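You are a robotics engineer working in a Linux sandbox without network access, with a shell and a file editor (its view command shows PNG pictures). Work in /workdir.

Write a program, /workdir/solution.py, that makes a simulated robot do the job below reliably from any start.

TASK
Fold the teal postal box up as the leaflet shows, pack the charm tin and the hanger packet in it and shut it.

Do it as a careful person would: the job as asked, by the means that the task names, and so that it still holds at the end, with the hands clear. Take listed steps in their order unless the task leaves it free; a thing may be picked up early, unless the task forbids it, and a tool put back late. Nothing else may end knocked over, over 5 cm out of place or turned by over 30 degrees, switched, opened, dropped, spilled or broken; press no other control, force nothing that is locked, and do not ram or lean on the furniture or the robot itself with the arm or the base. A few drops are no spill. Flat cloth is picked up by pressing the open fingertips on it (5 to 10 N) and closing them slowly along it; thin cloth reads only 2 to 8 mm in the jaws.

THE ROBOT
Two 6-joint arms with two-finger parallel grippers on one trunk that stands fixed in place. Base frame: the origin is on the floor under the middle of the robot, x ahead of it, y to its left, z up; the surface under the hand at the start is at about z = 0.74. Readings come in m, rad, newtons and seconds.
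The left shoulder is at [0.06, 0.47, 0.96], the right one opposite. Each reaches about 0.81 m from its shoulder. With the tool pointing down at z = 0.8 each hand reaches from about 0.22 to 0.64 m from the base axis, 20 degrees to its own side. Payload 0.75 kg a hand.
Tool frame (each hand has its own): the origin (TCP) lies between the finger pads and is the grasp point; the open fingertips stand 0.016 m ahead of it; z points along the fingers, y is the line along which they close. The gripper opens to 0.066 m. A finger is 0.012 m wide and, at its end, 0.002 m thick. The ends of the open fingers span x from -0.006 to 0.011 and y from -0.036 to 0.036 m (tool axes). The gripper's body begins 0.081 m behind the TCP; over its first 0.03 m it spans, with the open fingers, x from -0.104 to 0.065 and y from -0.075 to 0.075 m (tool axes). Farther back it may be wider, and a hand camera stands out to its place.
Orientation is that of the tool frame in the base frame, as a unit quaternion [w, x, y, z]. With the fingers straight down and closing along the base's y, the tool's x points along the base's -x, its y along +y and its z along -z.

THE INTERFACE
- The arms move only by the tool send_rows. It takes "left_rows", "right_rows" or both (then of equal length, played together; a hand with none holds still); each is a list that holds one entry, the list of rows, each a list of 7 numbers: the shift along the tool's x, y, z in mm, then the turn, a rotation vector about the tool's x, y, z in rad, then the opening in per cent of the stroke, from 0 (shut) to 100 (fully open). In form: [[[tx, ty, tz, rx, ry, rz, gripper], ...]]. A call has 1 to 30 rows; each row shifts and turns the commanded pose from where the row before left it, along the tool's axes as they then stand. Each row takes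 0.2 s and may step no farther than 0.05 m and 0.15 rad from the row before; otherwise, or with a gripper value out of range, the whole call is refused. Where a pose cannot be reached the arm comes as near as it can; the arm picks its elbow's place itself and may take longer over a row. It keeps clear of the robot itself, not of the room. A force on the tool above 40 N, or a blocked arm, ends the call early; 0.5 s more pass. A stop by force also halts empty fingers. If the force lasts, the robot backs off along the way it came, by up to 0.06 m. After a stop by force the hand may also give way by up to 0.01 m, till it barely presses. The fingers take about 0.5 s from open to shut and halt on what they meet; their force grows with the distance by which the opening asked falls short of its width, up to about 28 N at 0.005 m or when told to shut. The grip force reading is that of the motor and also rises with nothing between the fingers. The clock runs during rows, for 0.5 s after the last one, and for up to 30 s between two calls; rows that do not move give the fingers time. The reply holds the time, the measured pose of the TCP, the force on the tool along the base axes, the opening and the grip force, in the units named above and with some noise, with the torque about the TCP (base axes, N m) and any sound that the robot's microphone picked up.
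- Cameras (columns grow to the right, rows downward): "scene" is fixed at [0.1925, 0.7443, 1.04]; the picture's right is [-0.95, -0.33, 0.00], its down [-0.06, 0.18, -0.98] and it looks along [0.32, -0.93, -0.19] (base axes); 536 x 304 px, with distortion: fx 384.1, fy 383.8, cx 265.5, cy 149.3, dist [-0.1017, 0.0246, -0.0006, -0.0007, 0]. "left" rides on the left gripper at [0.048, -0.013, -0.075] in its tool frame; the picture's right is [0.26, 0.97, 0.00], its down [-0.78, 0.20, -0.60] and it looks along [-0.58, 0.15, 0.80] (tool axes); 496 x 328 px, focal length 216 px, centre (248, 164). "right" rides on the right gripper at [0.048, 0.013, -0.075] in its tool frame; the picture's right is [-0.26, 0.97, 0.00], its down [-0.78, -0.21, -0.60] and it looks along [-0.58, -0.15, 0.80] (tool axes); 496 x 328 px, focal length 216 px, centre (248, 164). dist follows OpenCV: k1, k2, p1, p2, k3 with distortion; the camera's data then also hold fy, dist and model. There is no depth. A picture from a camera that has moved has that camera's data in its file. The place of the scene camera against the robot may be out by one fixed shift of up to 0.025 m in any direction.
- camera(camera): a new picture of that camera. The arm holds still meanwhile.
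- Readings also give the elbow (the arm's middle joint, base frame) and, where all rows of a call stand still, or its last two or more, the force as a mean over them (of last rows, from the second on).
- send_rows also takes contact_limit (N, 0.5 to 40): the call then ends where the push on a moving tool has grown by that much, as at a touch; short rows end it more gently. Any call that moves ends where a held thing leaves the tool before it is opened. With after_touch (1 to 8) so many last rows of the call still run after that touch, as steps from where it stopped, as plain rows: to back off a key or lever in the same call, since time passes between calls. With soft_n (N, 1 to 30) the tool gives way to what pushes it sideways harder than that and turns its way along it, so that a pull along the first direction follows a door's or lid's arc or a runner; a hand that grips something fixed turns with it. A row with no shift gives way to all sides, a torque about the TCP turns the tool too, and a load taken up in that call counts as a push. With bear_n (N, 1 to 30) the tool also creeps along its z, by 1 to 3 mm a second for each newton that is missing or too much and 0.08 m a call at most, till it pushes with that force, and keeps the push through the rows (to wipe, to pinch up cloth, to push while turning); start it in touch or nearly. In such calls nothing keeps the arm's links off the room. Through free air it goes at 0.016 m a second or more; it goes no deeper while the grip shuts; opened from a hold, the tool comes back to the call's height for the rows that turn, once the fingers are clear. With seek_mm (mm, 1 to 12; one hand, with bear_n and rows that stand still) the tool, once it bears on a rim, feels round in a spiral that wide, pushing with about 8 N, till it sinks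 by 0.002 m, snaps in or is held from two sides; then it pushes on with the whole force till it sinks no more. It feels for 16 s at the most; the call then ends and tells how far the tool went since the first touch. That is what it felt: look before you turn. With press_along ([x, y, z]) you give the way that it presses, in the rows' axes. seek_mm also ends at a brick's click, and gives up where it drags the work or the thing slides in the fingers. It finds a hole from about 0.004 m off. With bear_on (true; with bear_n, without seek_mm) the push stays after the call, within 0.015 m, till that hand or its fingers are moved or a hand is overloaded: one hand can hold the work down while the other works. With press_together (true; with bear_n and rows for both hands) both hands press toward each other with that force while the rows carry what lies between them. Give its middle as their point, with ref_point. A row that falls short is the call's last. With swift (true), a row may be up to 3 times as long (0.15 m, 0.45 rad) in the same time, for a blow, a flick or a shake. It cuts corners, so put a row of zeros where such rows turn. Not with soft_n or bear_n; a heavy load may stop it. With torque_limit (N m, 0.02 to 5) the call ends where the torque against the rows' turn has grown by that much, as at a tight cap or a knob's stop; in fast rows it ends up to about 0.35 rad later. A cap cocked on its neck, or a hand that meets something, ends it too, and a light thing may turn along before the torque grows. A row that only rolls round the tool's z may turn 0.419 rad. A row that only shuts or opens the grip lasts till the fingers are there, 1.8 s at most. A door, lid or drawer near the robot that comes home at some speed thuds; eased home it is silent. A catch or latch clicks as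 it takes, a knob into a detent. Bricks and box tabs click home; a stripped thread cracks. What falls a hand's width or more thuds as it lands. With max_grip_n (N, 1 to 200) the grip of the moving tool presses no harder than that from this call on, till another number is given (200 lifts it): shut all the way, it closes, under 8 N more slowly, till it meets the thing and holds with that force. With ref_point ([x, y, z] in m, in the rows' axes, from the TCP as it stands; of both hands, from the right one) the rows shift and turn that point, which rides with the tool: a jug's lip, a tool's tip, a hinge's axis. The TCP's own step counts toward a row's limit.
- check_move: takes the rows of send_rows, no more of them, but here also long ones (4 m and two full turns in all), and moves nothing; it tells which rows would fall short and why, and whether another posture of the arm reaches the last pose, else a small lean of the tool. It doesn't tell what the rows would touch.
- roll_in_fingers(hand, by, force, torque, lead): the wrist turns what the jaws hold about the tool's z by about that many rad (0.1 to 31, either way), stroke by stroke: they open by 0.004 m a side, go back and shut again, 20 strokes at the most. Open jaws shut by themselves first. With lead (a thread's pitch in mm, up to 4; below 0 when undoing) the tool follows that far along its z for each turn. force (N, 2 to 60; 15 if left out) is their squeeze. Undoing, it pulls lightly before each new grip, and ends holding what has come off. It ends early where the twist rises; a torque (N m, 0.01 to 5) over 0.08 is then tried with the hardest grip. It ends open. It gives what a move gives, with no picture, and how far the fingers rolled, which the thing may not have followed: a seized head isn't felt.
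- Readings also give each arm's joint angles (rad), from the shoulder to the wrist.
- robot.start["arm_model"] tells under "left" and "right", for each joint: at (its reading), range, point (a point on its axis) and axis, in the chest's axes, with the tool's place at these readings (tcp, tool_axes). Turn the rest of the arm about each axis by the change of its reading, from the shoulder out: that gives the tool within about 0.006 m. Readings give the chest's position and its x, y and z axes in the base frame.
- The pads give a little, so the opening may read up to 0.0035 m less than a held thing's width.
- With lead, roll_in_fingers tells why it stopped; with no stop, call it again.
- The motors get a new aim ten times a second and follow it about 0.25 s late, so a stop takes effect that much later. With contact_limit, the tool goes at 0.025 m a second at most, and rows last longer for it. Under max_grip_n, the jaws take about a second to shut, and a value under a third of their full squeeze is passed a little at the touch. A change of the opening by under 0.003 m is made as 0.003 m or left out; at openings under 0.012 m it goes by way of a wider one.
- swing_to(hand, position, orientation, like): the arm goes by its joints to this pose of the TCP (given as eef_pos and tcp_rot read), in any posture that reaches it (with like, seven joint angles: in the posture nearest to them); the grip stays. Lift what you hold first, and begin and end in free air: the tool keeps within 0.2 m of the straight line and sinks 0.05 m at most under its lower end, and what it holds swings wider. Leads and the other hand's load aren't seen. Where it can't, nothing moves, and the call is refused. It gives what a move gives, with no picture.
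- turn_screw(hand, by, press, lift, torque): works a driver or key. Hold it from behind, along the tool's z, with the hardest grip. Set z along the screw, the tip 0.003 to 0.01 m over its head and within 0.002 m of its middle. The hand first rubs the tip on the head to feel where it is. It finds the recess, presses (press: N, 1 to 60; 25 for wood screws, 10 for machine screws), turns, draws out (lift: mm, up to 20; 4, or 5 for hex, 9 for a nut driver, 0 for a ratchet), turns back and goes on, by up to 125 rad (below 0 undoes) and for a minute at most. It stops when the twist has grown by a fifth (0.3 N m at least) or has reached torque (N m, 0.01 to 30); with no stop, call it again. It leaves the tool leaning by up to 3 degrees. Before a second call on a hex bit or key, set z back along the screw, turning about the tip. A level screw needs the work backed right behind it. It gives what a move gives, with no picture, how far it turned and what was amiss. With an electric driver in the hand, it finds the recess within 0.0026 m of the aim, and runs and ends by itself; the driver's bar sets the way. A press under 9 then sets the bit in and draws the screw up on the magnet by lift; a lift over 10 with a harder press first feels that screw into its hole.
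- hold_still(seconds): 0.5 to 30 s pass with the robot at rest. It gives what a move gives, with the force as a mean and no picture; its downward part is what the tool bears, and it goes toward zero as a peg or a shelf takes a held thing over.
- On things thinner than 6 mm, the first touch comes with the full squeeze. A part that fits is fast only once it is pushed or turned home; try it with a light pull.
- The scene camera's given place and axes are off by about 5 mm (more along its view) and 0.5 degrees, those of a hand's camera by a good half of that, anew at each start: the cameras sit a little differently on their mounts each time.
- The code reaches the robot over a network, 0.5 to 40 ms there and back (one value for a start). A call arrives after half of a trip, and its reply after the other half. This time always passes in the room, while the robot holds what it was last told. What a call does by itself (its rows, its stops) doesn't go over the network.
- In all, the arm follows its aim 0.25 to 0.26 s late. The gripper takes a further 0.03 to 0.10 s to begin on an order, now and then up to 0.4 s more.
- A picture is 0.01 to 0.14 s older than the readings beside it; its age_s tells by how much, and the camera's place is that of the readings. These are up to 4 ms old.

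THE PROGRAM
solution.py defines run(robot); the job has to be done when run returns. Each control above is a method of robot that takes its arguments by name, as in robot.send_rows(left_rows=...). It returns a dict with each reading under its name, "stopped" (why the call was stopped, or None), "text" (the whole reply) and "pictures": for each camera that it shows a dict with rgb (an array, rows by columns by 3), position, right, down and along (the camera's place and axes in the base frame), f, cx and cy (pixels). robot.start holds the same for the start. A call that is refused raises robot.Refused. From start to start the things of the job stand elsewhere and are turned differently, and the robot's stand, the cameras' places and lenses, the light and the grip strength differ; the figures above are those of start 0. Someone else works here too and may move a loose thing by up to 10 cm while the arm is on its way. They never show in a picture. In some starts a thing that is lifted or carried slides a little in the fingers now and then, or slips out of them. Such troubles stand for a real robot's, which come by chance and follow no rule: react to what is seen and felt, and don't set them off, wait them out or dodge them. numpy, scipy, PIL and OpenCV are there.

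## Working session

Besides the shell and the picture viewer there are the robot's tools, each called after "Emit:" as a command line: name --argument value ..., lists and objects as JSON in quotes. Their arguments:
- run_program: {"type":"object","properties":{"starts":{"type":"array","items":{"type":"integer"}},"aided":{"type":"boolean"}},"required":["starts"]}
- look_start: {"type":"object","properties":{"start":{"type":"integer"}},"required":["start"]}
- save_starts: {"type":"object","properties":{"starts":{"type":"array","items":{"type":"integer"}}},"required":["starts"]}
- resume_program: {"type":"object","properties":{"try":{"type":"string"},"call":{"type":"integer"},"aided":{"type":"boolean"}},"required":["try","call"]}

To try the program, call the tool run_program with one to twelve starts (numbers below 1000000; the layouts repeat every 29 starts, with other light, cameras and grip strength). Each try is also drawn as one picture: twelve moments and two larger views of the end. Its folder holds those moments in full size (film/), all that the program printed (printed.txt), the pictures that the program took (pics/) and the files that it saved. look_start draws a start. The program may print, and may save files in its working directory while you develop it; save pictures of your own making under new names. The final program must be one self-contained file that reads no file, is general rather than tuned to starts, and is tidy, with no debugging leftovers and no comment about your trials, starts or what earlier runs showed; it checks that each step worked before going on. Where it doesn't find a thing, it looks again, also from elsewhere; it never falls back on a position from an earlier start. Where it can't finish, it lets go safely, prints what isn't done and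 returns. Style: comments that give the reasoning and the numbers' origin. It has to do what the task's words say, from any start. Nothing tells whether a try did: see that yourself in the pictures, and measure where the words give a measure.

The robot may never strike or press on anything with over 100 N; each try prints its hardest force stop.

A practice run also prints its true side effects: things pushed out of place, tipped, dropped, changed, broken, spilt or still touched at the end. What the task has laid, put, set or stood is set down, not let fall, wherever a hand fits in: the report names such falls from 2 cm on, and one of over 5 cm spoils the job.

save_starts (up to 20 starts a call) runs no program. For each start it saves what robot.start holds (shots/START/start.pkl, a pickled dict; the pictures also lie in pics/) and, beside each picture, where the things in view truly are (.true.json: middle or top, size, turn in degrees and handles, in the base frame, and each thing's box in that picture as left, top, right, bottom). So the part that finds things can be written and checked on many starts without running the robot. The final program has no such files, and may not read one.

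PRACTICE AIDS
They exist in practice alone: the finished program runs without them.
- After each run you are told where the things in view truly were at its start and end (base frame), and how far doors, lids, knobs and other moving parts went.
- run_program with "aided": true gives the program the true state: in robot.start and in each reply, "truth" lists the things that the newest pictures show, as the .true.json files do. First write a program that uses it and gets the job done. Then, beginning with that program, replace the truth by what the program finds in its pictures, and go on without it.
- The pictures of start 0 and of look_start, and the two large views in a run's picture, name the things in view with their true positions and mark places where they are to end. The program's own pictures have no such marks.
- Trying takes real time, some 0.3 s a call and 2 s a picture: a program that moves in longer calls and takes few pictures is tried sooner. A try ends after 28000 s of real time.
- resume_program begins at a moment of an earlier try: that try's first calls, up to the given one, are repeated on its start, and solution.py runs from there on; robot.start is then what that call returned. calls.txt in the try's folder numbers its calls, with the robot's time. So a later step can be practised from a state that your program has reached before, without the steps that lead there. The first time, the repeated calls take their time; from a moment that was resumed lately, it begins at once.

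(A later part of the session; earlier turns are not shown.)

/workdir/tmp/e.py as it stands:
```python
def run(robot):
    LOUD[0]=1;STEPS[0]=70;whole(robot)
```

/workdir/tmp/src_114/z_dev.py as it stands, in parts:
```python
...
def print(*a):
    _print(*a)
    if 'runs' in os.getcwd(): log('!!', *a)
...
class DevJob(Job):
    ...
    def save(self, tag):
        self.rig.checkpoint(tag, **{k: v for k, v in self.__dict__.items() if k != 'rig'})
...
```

View /workdir/tmp/m.png

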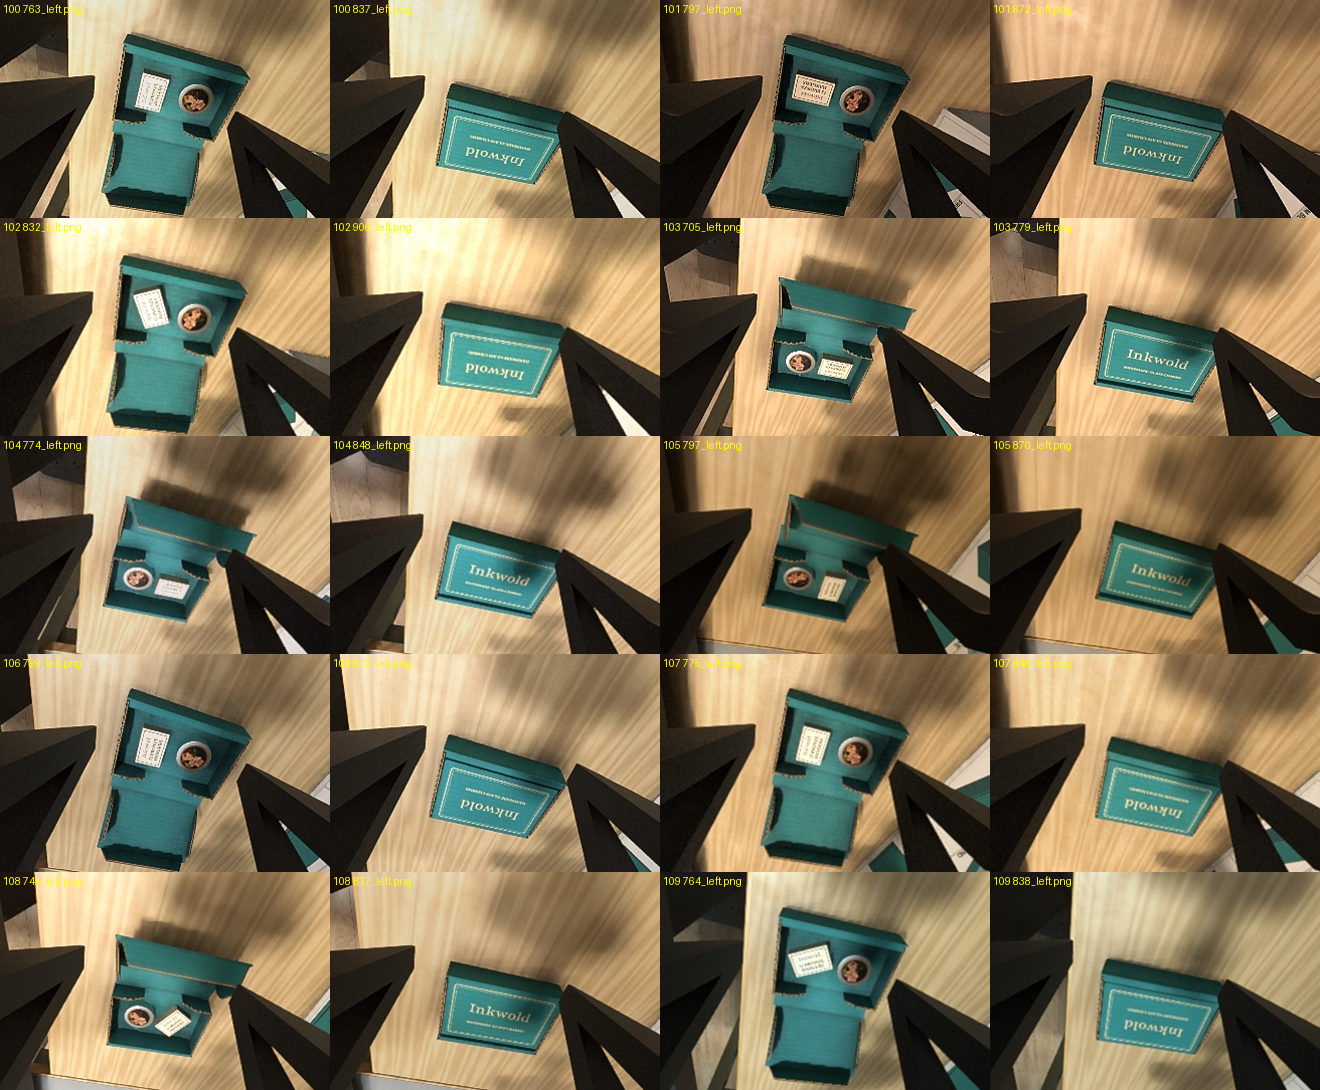

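```bash
cd /workdir && cat src/z_dev.py; cat mk.sh tmp/rs.sh tmp/sum.sh; cat tmp/cov.py
```

```text
import pickle, time
_print = print
def print(*a):
    _print(*a)
    if 'runs' in os.getcwd(): log('!!', *a)
LOUD = [1]; STEPS = [999]
def draw(view, box, scale=2, name=None, gamma=0.8, crop=None):
    im = cv2.resize((255 * (view.rgb[..., ::-1] / 255.) ** gamma).astype('u1'), None, fx=scale, fy=scale, interpolation=cv2.INTER_CUBIC)
    if box is not None:
        fr = box.frames()
        Rs = np.array([f[0] for f in fr.values()])[EDGE_PANEL]; ts = np.array([f[1] for f in fr.values()])[EDGE_PANEL]
        P = ts + np.einsum("nij,nj->ni", Rs, EDGE_POINT)
        vis = cast(fr, view.t, P - view.t)[0] < 1 + 0.006 / np.linalg.norm(P - view.t, axis=1)
        vis &= (P - view.t) @ view.R[:, 2] > 0.01
        for q in view.project(P[vis]): cv2.circle(im, tuple(np.clip((q + .5) * scale, -1e4, 1e4).astype(int)), 1, (0, 0, 255), -1)
    if name: cv2.imwrite(name, im)
    return im
TRUTH_NAMES = {'right side': 'sideR', 'left side': 'sideL', 'right front ear': 'fearR', 'left front ear': 'fearL', 'right back ear': 'bearR', 'left back ear': 'bearL',
  'front wall': 'front', 'wall top': 'top', 'inner wall': 'inner', 'back wall': 'back', 'lid': 'lid', 'lid flap': 'flap', 'right lid wing': 'wingR', 'left lid wing': 'wingL'}
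def truth_box(truth, old=None):
    T = {t['name']: t for t in truth or []}
    b = T.get('teal postal box')
    box = old.copy() if old is not None else Box(0, 0, 0)
    if b:
        box.x[:2] = b['centre'][:2]; box.x[5] = np.radians(b['yaw']); box.tilt = b.get('tilt'); box.z = b['centre'][2]
    box.seen = []
    for k, n in TRUTH_NAMES.items():
        if 'teal postal box ' + k in T: box[n] = T['teal postal box ' + k]['now']; box.seen.append(n)
    return box
import os, copy, sys
np.set_printoptions(precision=1, suppress=True, linewidth=200)
Box.__str__ = lambda self: "(%.4f %.4f %.1f) " % (self.x[0], self.x[1], np.degrees(self.x[5])) + " ".join("%s=%.0f" % (n, self[n]) for n in HINGES if abs(self[n]) > 1.5)
class DevRig(Rig):
    """counts calls, keeps truth, saves checkpoints for resume_program"""
    def __init__(self, robot):
        self.n = 0; self.truth = robot.start.get('truth'); self.views = []; self.tb = None; self.things = {}
        Rig.__init__(self, robot)
    def call(self, name, **args):
        self.n += 1
        r = Rig.call(self, name, **args)
        self.truth = r.get('truth', self.truth)
        if self.truth: self.tb = truth_box(self.truth, self.tb); self.things.update({t['name']: t for t in self.truth if 'box' not in t['name']})
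        if name != 'camera':
            with open('log.pkl', 'ab') as f:
                pickle.dump((self.n, {k: v for k, v in r.items() if k not in ('pictures', 'truth')}, plain(self.arms)), f)
            ex = [l for l in r['text'].split('\n') if not l.startswith(('left_', 'right_', 'chest', 'time_s')) and 'joints allow' not in l and 'stops so far' not in l]
            if ex or r['stopped']: log('  #%d' % self.n, [e[:150] for e in ex])
        return r
    def look(self, camera):
        r = self.call("camera", camera=camera)
        rd = {k: v for k, v in self.reading.items() if k not in ('pictures', 'truth')}
        pickle.dump((camera, r['pictures'][camera], rd, self.eyes.x.copy(), None if self.tb is None else self.tb.x), open('v%04d.pkl' % self.n, 'wb'))
        v = View(camera, r['pictures'][camera], self.reading); v.n = self.n
        return v
    def followed(self, hand):
        k = self.k = getattr(self, 'k', -1) + 1
        if (k % 3 == 2 and LOUD[0] > 1) or LOUD[0] > 2: self.look(hand); A = rz(self.tb.x[5]); log('     k%d #%d e%s push%s w%.0f/%.0f' % (k, self.n, self.error(hand) @ A * 1e3, (self.arms[hand].push @ A).round(), self.width(hand) * 1e3, self.arms[hand].width * 1e3), delta(self))
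    def checkpoint(self, tag, **extra):
        d = {k: v for k, v in self.__dict__.items() if k not in ('robot', 'reading', 'views')}
        pickle.dump((plain(d), plain(extra)), open('ck_%s.pkl' % tag, 'wb'))
    def restore(self, path):
        d, extra = pickle.load(open('/workdir/runs/' + path, 'rb'))
        self.__dict__.update(unplain(d))
        for a in self.arms.values():
            for k, v in Arm(a.hand, 0).__dict__.items(): a.__dict__.setdefault(k, v)
        return unplain(extra)
def plain(o):
    if isinstance(o, dict): return {k: plain(v) for k, v in o.items()}
    if isinstance(o, (list, tuple)): return type(o)(plain(v) for v in o)
    if type(o).__name__ in globals() and hasattr(o, '__dict__') and not isinstance(o, type): return {'__cls__': type(o).__name__, 'd': plain(o.__dict__)}
    return o
def unplain(o):
    if isinstance(o, dict):
        if '__cls__' in o:
            x = object.__new__(globals()[o['__cls__']]); x.__dict__.update(unplain(o['d'])); return x
        return {k: unplain(v) for k, v in o.items()}
    if isinstance(o, (list, tuple)): return type(o)(unplain(v) for v in o)
    return o
class DevJob(Job):
    def note(self, tag, hands=HANDS):
        if not LOUD[0]: return
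        g = self.rig
        if LOUD[0] > 1: g.look(hands[0])
        out = '%-7s#%d' % (tag, g.n)
        for h in hands:
            A = rz(self.box.x[5]) * [self.flip, 1, 1]
            out += ' %s %s e%s F%s' % ('F' if h == self.front_hand else 'L', self.local(tip_of(g.pose(h))), g.error(h) @ A * 1e3, ((g.arms[h].pushing - np.linalg.solve(g.give(h), g.error(h))) @ A).round().astype(int))
        log(out, delta(g) if LOUD[0] > 1 else '')
    def chosen(self, score, option):
        log('  chose', option, '%.3f' % score)
    def surveyed(self, views):
        log('surveyed', self.box, '%.2f' % self.box.match, '| true', self.rig.tb, [int(v.edges[1].sum() * 10 // max(1, len(v.edges[1]))) for v in views])
        log('  site', [(round(float(a), 2), round(np.degrees(np.arctan2(n[1], n[0]))), round(float(d), 3)) for a, n, d in self.site.edges + [self.site.leaflet]])
    def searched(self, thing, score, place, turn):
        t = self.rig.things.get(thing.name)
        if sys._getframe(2).f_code.co_name == 'inspect':
            old = self.__dict__.setdefault('told', {}).get(thing.name)
            if score < 0.6 or old is not None and np.linalg.norm(old - place) < 0.005: return
        self.__dict__.setdefault('told', {})[thing.name] = place
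        log('  %s #%d %.2f' % (thing.name, self.rig.n, score), place[:2] * 1e3, '%.0f' % np.degrees(turn), '' if t is None else 'err %s %.0f z%.3f' % ((place[:2] - t['centre'][:2]) * 1e3, t['yaw'] % 180, t['centre'][2]))
    def look_round(self, again=False):
        vs = Job.look_round(self, again)
        with open('looks.pkl', 'ab') as f: pickle.dump(([v.n for v in vs], self.box.x.copy(), None if self.rig.tb is None else self.rig.tb.x.copy()), f)
        if again: log('  second look', self.box, '%.2f' % self.box.match)
        return vs
    def glanced(self, moved, gain):
        if gain > 500: log('  glance #%d' % self.rig.n, (moved.x - self.box.x)[:2] * 1e3, int(gain))
    def inspect(self):
        Job.inspect(self)
        t, b = self.rig.tb, self.box
        if t is not None:
            log('  inspect #%d' % self.rig.n, delta(self.rig), '| m%.2f' % b.match, (b.x[:2] - t.x[:2]) * 1e3, '%.1f' % np.degrees(wrap(b.x[5] - t.x[5])), ' '.join('%s~%.0f' % (n, b[n]) for n in HINGES if abs(b[n] - t[n]) > 4.5))
        else:
            tb, self.rig.tb = self.rig.tb, b; log('  inspect #%d' % self.rig.n, delta(self.rig), '| m%.2f' % b.match); self.rig.tb = tb
        self.save('%d' % self.rig.n)
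    def achieve(self, what, done, step, *a, **k):
        def loud():
            log('==', what, '#%d' % self.rig.n); STEPS[0] -= 1
            if STEPS[0] < 0: raise Unfinished('dev limit')
            step()
        Job.achieve(self, what, done, loud, *a, **k)
    def save(self, tag):
        self.rig.checkpoint(tag, **{k: v for k, v in self.__dict__.items() if k != 'rig'})
def log(*a):
    with open('log.txt', 'a') as f: f.write(' '.join(str(x) for x in a).replace('np.float64', '') + '\n')
def whole(robot, path=None):
    if path: g, j = resume(robot, path)
    else: g = DevRig(robot); j = DevJob(g)
    try:
        if not path: j.survey(); j.settle_on_a_place(); log('middle', j.middle, 'flip', j.flip); j.save('%d' % g.n)
        j.work(); print('DONE')
    except Unfinished as u: print('UNFINISHED', u)
def resume(robot, path):
    g = DevRig(robot); j = DevJob(g); j.__dict__.update(g.restore(path))
    if j.seen is None: j.seen = j.box.copy()
    return g, j
def delta(g):
    """what changed in the truth since it was last printed"""
    b = g.tb
    if b is None: return ''
    old = getattr(g, 'said', Box(0, 0, 0)); out = ''
    if np.abs(b.x[:2] - old.x[:2]).max() > 0.0015 or abs(np.sin(b.x[5] - old.x[5])) > 0.02: out = '(%.3f %.3f %.0f) ' % (*b.x[:2], np.degrees(b.x[5])); old.x[:6] = b.x[:6]
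    for n in HINGES:
        if abs(b[n] - old[n]) > 1.2: out += '%s=%.0f ' % (n, b[n]); old[n] = b[n]
    g.said = old
    return out + ('tilt%s' % b.tilt if getattr(b, 'tilt', 0) else '')
cd /workdir; cat src/[a-y]_*.py src/z_dev.py "$@" > solution.py; python3 -c "import ast;ast.parse(open('solution.py').read())"
# usage: sh tmp/rs.sh LOUD STEPS RUN_startS CALL
printf 'def run(robot):\n    LOUD[0]=%s;STEPS[0]=%s;whole(robot,"%s/ck_%s.pkl")\n' $1 $2 $3 $4 > /workdir/tmp/e.py; sh /workdir/mk.sh tmp/e.py
# per start: complaints, repeated steps, least match, final state
for d in /workdir/runs/$1_*; do echo "#### $(basename $d) $(grep -m1 surveyed $d/log.txt | sed 's/.*) *\([0-9.]*\) |.*/survey \1/') minmatch $(grep -o '| m[0-9.]*' $d/log.txt | sort | head -1)"
grep "^==" $d/log.txt | sed 's/^== //;s/ #.*//;s/folding //;s/ the box into reach//;s/moving the//' | sort | uniq -c | awk '{$1=$1; printf "%s; ", $0} END {print ""}'
grep -E "^  #.*stopped|^  #.*reach|^  #.*thud" $d/log.txt | cut -c1-110
grep "^  inspect" $d/log.txt | sed 's/|.*//' | grep -o "wing[LR]=[0-9]*" | tr '\n' ' ' | cut -c1-100; done
import sys; sys.path.insert(0,'/workdir/tmp')
from pc import *
from multiprocessing import Pool
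CK=['110_start40/ck_691.pkl','110_start43/ck_788.pkl']
def case(seed):
    r=np.random.default_rng(seed); j=load(CK[seed%2])
    j.things=things_to_pack()
    j.middle=r.choice([0,0,0,0.04,-0.04]); j.box.x[:2]=0.385+r.uniform(-0.02,0.02), j.middle+0.06+r.uniform(-0.02,0.02); j.box.x[5]=np.pi+r.uniform(-0.07,0.07)
    for t in j.things: t.place=None
    for t in j.things:
        while True:
            p=vec(r.uniform(0.23,0.56),r.uniform(-0.44,0.44),TABLE); turn=0 if t.round else r.uniform(0,np.pi)
            if j.site.inside(p)>t.radius+0.01 and j.in_the_way(t.outline(p,turn),[j.box]).max()<0 and all(o.place is None or np.linalg.norm(o.place-p)>0.095 for o in j.things): break
        t.place,t.turn=p,turn
    out='%3d m%.2f box%s '%(seed,j.middle,(j.box.x[:2]*1e3).round())+' '.join(str(j.local(t.place)[:2].round()) for t in j.things); t0=time.time(); ok=True; worst=1
    def carry(thing,plan):
        hand,span,poses,goal,turn=plan; carry.said+=" LONG"*(span>thing.width); thing.place,thing.turn=goal,thing.turn+turn; j.carried=None
        carry.said+=' | %s %s %s %.3f'%(thing.name[0],hand[0],j.local(goal)[:2].round(),j.last[0]); carry.worst=min(carry.worst,j.last[0])
    carry.said='';carry.worst=1; j.carry=carry
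    for _ in range(6):
        if not j.unpacked(): break
        try: j.pack(j.unpacked()[0])
        except Setback: ok=False; carry.said+=' | FAIL %s %.3f'%(j.unpacked()[0].name,j.last[0]); break
    return ok and not j.unpacked(),carry.worst,out+carry.said+' %.0fs'%(time.time()-t0)
if __name__=='__main__':
    with Pool(2) as p: res=p.map(case,range(int(sys.argv[1])),1)
    for ok,w,s in res:
        if not ok or w<0 or s.count('|')>2 or 'LONG' in s: print(s)
    print('ok',sum(r[0] for r in res),'neg',sum(r[1]<0 for r in res),'staged',sum(r[2].count('|')>2 for r in res),'of',len(res))
```

```bash
cd /workdir && ls runs/114_start106/pics | head -30; python3 - <<'E'
from PIL import Image
import glob
fs=['runs/114_start106/film/00_0s.png']
a=Image.open(fs[0]); print(a.size)
ims=[Image.open(f) for f in sorted(glob.glob('runs/114_start106/pics/0[01]*_left.png'))[:6]]
m=Image.new('RGB',(496*3,328*2))
for i,x in enumerate(ims): m.paste(x,(i%3*496,i//3*328))
m.save('tmp/m.png')
E
```

```text
000_left.json
000_left.png
000_right.json
000_right.png
000_scene.json
000_scene.png
004_left.json
004_left.png
005_right.json
005_right.png
007_left.json
007_left.png
008_right.json
008_right.png
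011_left.json
011_left.png
012_right.json
012_right.png
014_left.json
014_left.png
015_right.json
015_right.png
016_scene.json
016_scene.png
020_left.json
020_left.png
022_left.json
022_left.png
025_left.json
025_left.png
(640, 400)
```

View /workdir/tmp/m.png

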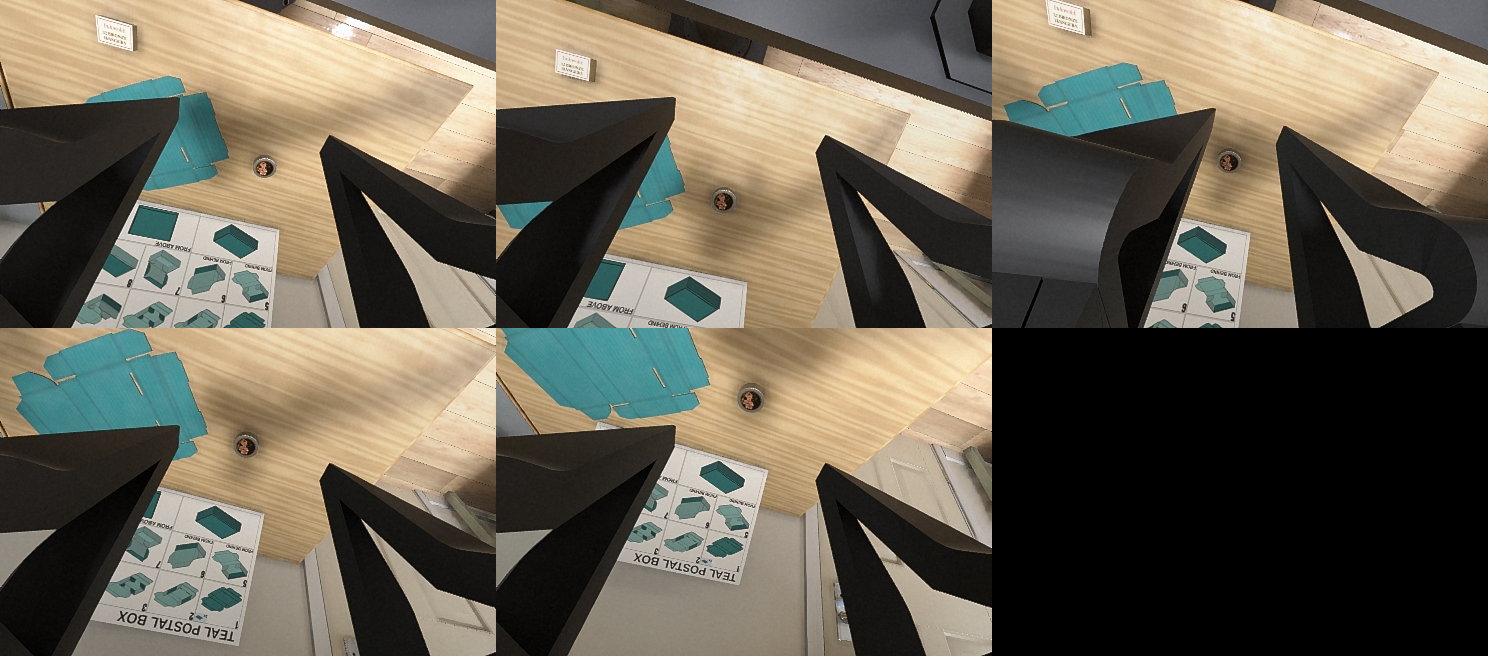

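```bash
cd /workdir && ls *.png tmp/*.png 2>/dev/null | head -40; ls runs | head -12; python3 - <<'E'
from PIL import Image
import glob
fs=sorted(glob.glob('runs/00[1-3]_*/pics/*.png'))
print(len(fs), fs[:40])
E
```

```text
tmp/a.png
tmp/avg.png
tmp/m.png
tmp/m1.png
003_start0
004_start1
005_start10
005_start2
005_start6
006_start2
007_start10
007_start2
008_start10
009_start10
010_start10
011_start10
9 ['runs/003_start0/pics/000_left.png', 'runs/003_start0/pics/000_right.png', 'runs/003_start0/pics/000_scene.png', 'runs/003_start0/pics/003_right.png', 'runs/003_start0/pics/005_right.png', 'runs/003_start0/pics/008_right.png', 'runs/003_start0/pics/010_right.png', 'runs/003_start0/pics/012_right.png', 'runs/003_start0/pics/014_right.png']
```

```bash
cd /workdir && python3 - <<'E'
from PIL import Image
import glob
fs=sorted(glob.glob('runs/003_start0/pics/0*_right.png'))[1:]
m=Image.new('RGB',(496*3,328*2))
for i,f in enumerate(fs): m.paste(Image.open(f),(i%3*496,i//3*328))
m.save('tmp/m.png')
E
```

```text
(no output)
```

View /workdir/tmp/m.png

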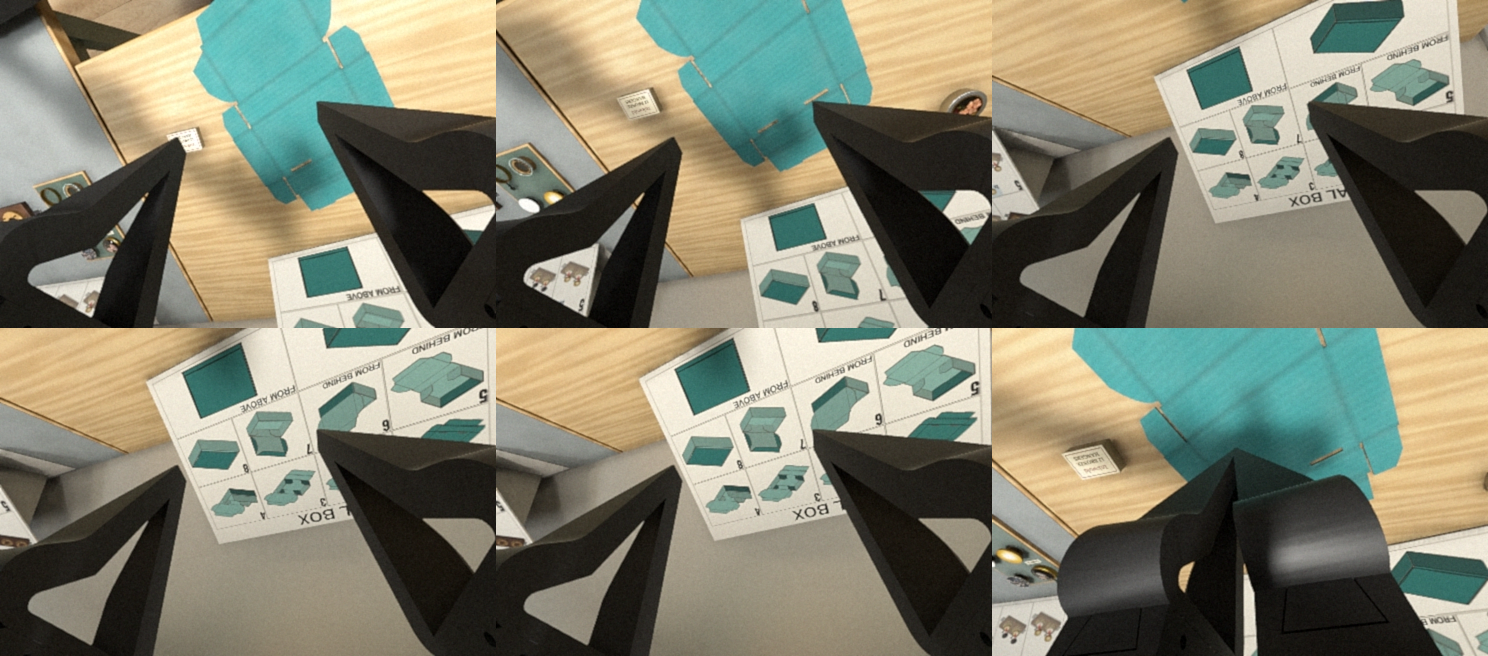

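```bash
cd /workdir && grep -n "def rocked" src/g_fold.py; sed -n '/def raise_back/,/def press_home/p' src/g_fold.py | grep -n "self.note" ; cat tmp/pc.py; grep -E "^==|inspect" runs/113_start60/log.txt | tail -32 | cut -c1-200; ls runs/113_start60/*.pkl | grep ck_; nproc
```

```text
300:    def rocked(self):
59:        self.note("root")
102:            self.note("tuck", [holder, hand])
113:        self.note("nest")
120:        self.note("half")
124:        self.note("over")
134:        self.note("in", [holder, hand])
143:            self.note("out", [holder, hand])
145:        self.note("off", [holder, hand])
import sys,pickle,os,time; sys.path.insert(0,'/workdir')
from solution import *
import solution
def load(path):
    d,extra=pickle.load(open('/workdir/runs/'+path,'rb'))
    g=object.__new__(Rig); g.__dict__.update(unplain(d))
    j=Job(g); j.__dict__.update(unplain(extra))
    j.chosen=lambda s,o: setattr(j,'last',(s,o))
    return j
if __name__=='__main__':
    j=load(sys.argv[1]); print(j.box, j.flip, j.middle, [(t.name,t.place,j.local(t.place)) for t in j.things])
    print('top', (j.box.corners()[:,2].max()-TABLE)*1000)
    for n,(R,t) in j.box.frames().items():
        if n in('back','lid','flap','wingL','wingR'): print(n, j.local(t+PANELS[n].corners@R.T).round().tolist())
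    th=j.things[1]
    for hand in HANDS:
      for a,v in product((-135,-120,120,135),(437,300,240,180,120,60,15,-30)):
        out=''
        for lean in (0,12,22,35):
            best=max((j.clearance(hand,[(grasp(j.at(a,v,48),h,l),j.box,0.044)],j.flat_panels()),h,l) for h in range(0,360,30) for l in {lean,-lean})
            out+=' %.3f/%d/%d'%best
        print(hand,a,v,out)
== folding an ear #274
  inspect #298 (0.372 -0.006 180) bearL=89  | m0.90 [0.8 0.4] -0.1 
== folding an ear #298
  inspect #325 (0.367 0.000 -180) bearR=88  | m0.89 [0.8 0.1] 0.5 
== folding the front wall #325
  inspect #352 (0.363 -0.008 180) front=51 top=1 inner=1  | m0.87 [ 0.4 -0.4] 0.3 
== folding the inner wall #352
  inspect #407 (0.360 -0.007 180) front=89 top=79 inner=100 sideL=91 fearL=90  | m0.93 [1.1 0.2] 0.3 
== folding a wing #407
== sliding the box into reach #407
  inspect #421 (0.359 0.059 179)  | m0.93 [ 0.6 -0.7] 0.3 
  inspect #465 (0.349 0.062 -177) wingL=101  | m0.90 [ 0.6 -0.4] 0.8 
== folding a wing #465
== sliding the box into reach #465
== moving the charm tin aside #465
  inspect #486  | m0.89 [ 0.2 -0.4] 0.7 wingL~107
  inspect #499 (0.394 0.060 180)  | m0.86 [-0.1  0.6] 0.1 wingL~106
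  inspect #549 (0.395 0.065 179) wingR=101  | m0.80 [0.4 0.4] 0.3 wingL~107
== folding the flap #549
  inspect #597 (0.390 0.070 -179) flap=66 bearL=88  | m0.81 [0.5 0.3] 0.4 wingL~107
== folding the back wall #597
  inspect #630 (0.387 0.075 -179) back=17 lid=28  | m0.82 [0.7 0.2] -0.1 wingL~107
== packing #630
  inspect #639  | m0.82 [ 1.2 -0.1] -0.1 wingL~106
== packing #639
  inspect #663  | m0.80 [ 0.8 -0. ] -0.0 wingL~106
== packing #663
  inspect #687  | m0.79 [0.8 0.2] 0.0 wingL~106
== packing #687
  inspect #704  | m0.80 [ 0.7 -0.1] -0.1 wingL~106
== shutting the lid #704
  inspect #776 (0.389 0.077 -179) top=82 inner=97 back=87 lid=94 flap=85 bearL=89  | m0.88 [0.3 0.4] 0.2 wingL~106
runs/113_start60/ck_102.pkl
runs/113_start60/ck_127.pkl
runs/113_start60/ck_161.pkl
runs/113_start60/ck_175.pkl
runs/113_start60/ck_211.pkl
runs/113_start60/ck_224.pkl
runs/113_start60/ck_249.pkl
runs/113_start60/ck_274.pkl
runs/113_start60/ck_298.pkl
runs/113_start60/ck_325.pkl
runs/113_start60/ck_352.pkl
runs/113_start60/ck_407.pkl
runs/113_start60/ck_421.pkl
runs/113_start60/ck_465.pkl
runs/113_start60/ck_486.pkl
runs/113_start60/ck_49.pkl
runs/113_start60/ck_499.pkl
runs/113_start60/ck_549.pkl
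runs/113_start60/ck_597.pkl
runs/113_start60/ck_630.pkl
runs/113_start60/ck_639.pkl
runs/113_start60/ck_663.pkl
runs/113_start60/ck_687.pkl
runs/113_start60/ck_704.pkl
runs/113_start60/ck_776.pkl
runs/113_start60/ck_78.pkl
2
```

```bash
cd /workdir && printf 'def run(robot):\n    LOUD[0]=1;STEPS[0]=70;whole(robot)\n' > tmp/e.py; sh mk.sh tmp/e.py
sed -e 's/    j.things=things_to_pack()/    j.things=things_to_pack(); j.box["back"],j.box["lid"]=float(sys.argv[2]),float(sys.argv[3])/' tmp/cov.py > tmp/cov2.py
time python3 tmp/cov2.py 40 50 32 2>&1 | cut -c1-200 | tail -30
```

```text
  9 m0.00 box[376.  64.] [ -4. 447.] [ 95. 439.] | c r [-128.    0.] 0.003 | h r [128. 170.] 0.013 LONG | h r [-128.  100.] -0.004 LONG | h r [128. 170.] -0.006 | h r [-128.  100.] -0.004 | FAIL hange
 10 m0.04 box[373. 113.] [ 47. 432.] [ 164. -181.] | c r [128. 170.] 0.006 | FAIL charm tin -inf 2s
 11 m0.00 box[385.  64.] [-106.  398.] [190. 312.] | c r [-128.    0.] 0.006 | h r [128. 170.] 0.014 | FAIL hanger packet -inf 3s
 12 m0.04 box[403.  88.] [ 67. 424.] [147. 294.] | c r [128. 170.] 0.011 | c r [-128.  100.] 0.003 | c l [-31.   1.] 0.003 | h r [128. 170.] 0.011 LONG | h r [-128.  100.] 0.002 LONG | h l [31.  2.] 0
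 13 m-0.04 box[399.  32.] [ 49. 469.] [113. 396.] | c r [-31.   1.] 0.001 | h r [-128.    0.] 0.009 LONG | h l [31.  2.] 0.001 12s
 14 m0.00 box[379.  68.] [ 74. 456.] [159. 254.] | c r [128. 170.] 0.009 | c r [-128.  100.] -0.003 | c l [31.  1.] -0.006 LONG | h r [128. 170.] 0.008 | h r [-128.  100.] -0.002 | h l [-31.   1.] -0.
 15 m-0.04 box[398.  14.] [  69. -240.] [106. 431.] LONG | h r [-31.   2.] -0.001 | c l [31.  1.] 0.002 4s
 16 m0.00 box[382.  44.] [ 63. 463.] [ 171. -104.] | c r [-31.   1.] -0.005 | h l [31.  2.] 0.003 8s
 17 m0.04 box[371. 102.] [111. 527.] [-108.  325.] | c r [128. 170.] 0.008 | FAIL charm tin -inf 2s
 18 m-0.04 box[394.  11.] [153. -54.] [-167. -189.] | c l [-31.   2.] 0.003 LONG | h l [31.  2.] 0.001 2s
 19 m0.00 box[402.  51.] [-131.  421.] [ 22. 406.] | c r [-128.   -0.] 0.009 | h r [128. 170.] 0.004 LONG | h r [-128.  100.] 0.003 LONG | h r [128. 170.] 0.003 LONG | h r [-128.  100.] 0.003 LONG | h
 20 m-0.04 box[383.   5.] [-135. -266.] [148. 372.] LONG | h r [-31.   2.] 0.001 | c l [31.  2.] 0.002 4s
 21 m0.00 box[389.  68.] [187. 314.] [172. 483.] | c r [-128.   -0.] 0.006 | h r [128. 170.] 0.013 | FAIL hanger packet -inf 3s
 22 m0.04 box[373.  84.] [ 47. 481.] [-91. 463.] | c r [128. 170.] 0.009 | c r [-128.   -0.] -0.003 | h r [128. 170.] 0.009 | h r [-128.  100.] -0.003 | h l [31.  2.] -0.005 | c l [-31.   1.] 0.001 13
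 23 m0.00 box[391.  45.] [  36. -171.] [-103.  376.] LONG | h r [-31.   1.] -0.004 | c l [31.  2.] 0.002 1s
 24 m0.00 box[381.  63.] [137. 427.] [  94. -219.] | c r [128. 170.] 0.009 | c r [-128.   -0.] 0.001 | c l [-31.   1.] 0.001 | h l [31.  1.] 0.002 14s
 25 m0.00 box[365.  49.] [ -22. -202.] [ 73. 423.] | h r [-31.   2.] -0.005 | c l [31.  2.] 0.001 11s
 27 m0.00 box[378.  45.] [184. 468.] [ 49. 479.] | c r [-31.   1.] -0.000 | h r [-128.   -0.] 0.004 | h l [   0. -115.] 0.002 | h l [31.  1.] 0.002 10s
 28 m0.04 box[400. 111.] [ -73. -165.] [131. 479.] | h r [128. 170.] 0.010 | h r [-128.   -0.] -0.003 | c l [-31.   2.] 0.002 | h l [31.  1.] 0.004 3s
 29 m-0.04 box[385.  21.] [-98. 446.] [180. 394.] | c r [-31.   1.] 0.001 | h r [-128.   -0.] 0.010 | h l [   0. -115.] 0.002 | h l [31.  2.] 0.002 10s
 30 m0.00 box[382.  44.] [   8. -191.] [135. 348.] | h r [-31.   1.] -0.006 | c l [31.  2.] 0.001 10s
 31 m0.00 box[368.  67.] [ 88. 472.] [-119.  352.] | c r [128. 170.] 0.018 | c r [-128.   -0.] -0.004 | h r [128. 170.] 0.007 | FAIL hanger packet -inf 8s
 32 m-0.04 box[388.  15.] [ 158. -140.] [-97. 422.] | h r [-31.   2.] -0.003 | c l [31.  1.] 0.002 12s
 34 m0.00 box[400.  50.] [  -6. -204.] [-30. 464.] | h r [-128.    0.] 0.009 | c l [-31.   1.] 0.002 LONG | h l [31.  1.] 0.001 6s
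 35 m0.00 box[383.  77.] [-153.  508.] [110. 296.] | c r [-128.    0.] 0.009 | h r [128. 170.] 0.007 | FAIL hanger packet -inf 3s
 36 m0.00 box[381.  76.] [-90. 442.] [   4. -183.] | c r [128. 170.] 0.010 | c r [-128.    0.] 0.001 | c l [-31.   2.] 0.001 | h l [31.  2.] 0.002 14s
 37 m0.00 box[391.  43.] [150. 430.] [-112.  384.] | c r [-31.   1.] -0.003 | h r [-128.   -0.] 0.009 | h l [31.  1.] -0.005 6s
 38 m0.00 box[375.  69.] [154. 477.] [-55. 420.] | c r [128. 170.] 0.010 | c r [-128.  100.] -0.003 | c l [31.  2.] -0.005 | h r [128. 170.] 0.011 | h r [-128.    0.] -0.003 LONG | h l [-31.   1.] 0.0
 39 m-0.04 box[387.   5.] [-115.  329.] [106. 386.] | c r [-31.   2.] -0.001 LONG | h r [31.  2.] -0.001 10s
ok 30 neg 19 staged 23 of 40
real	2m22.018s
user	4m37.114s
sys	0m0.230s
```

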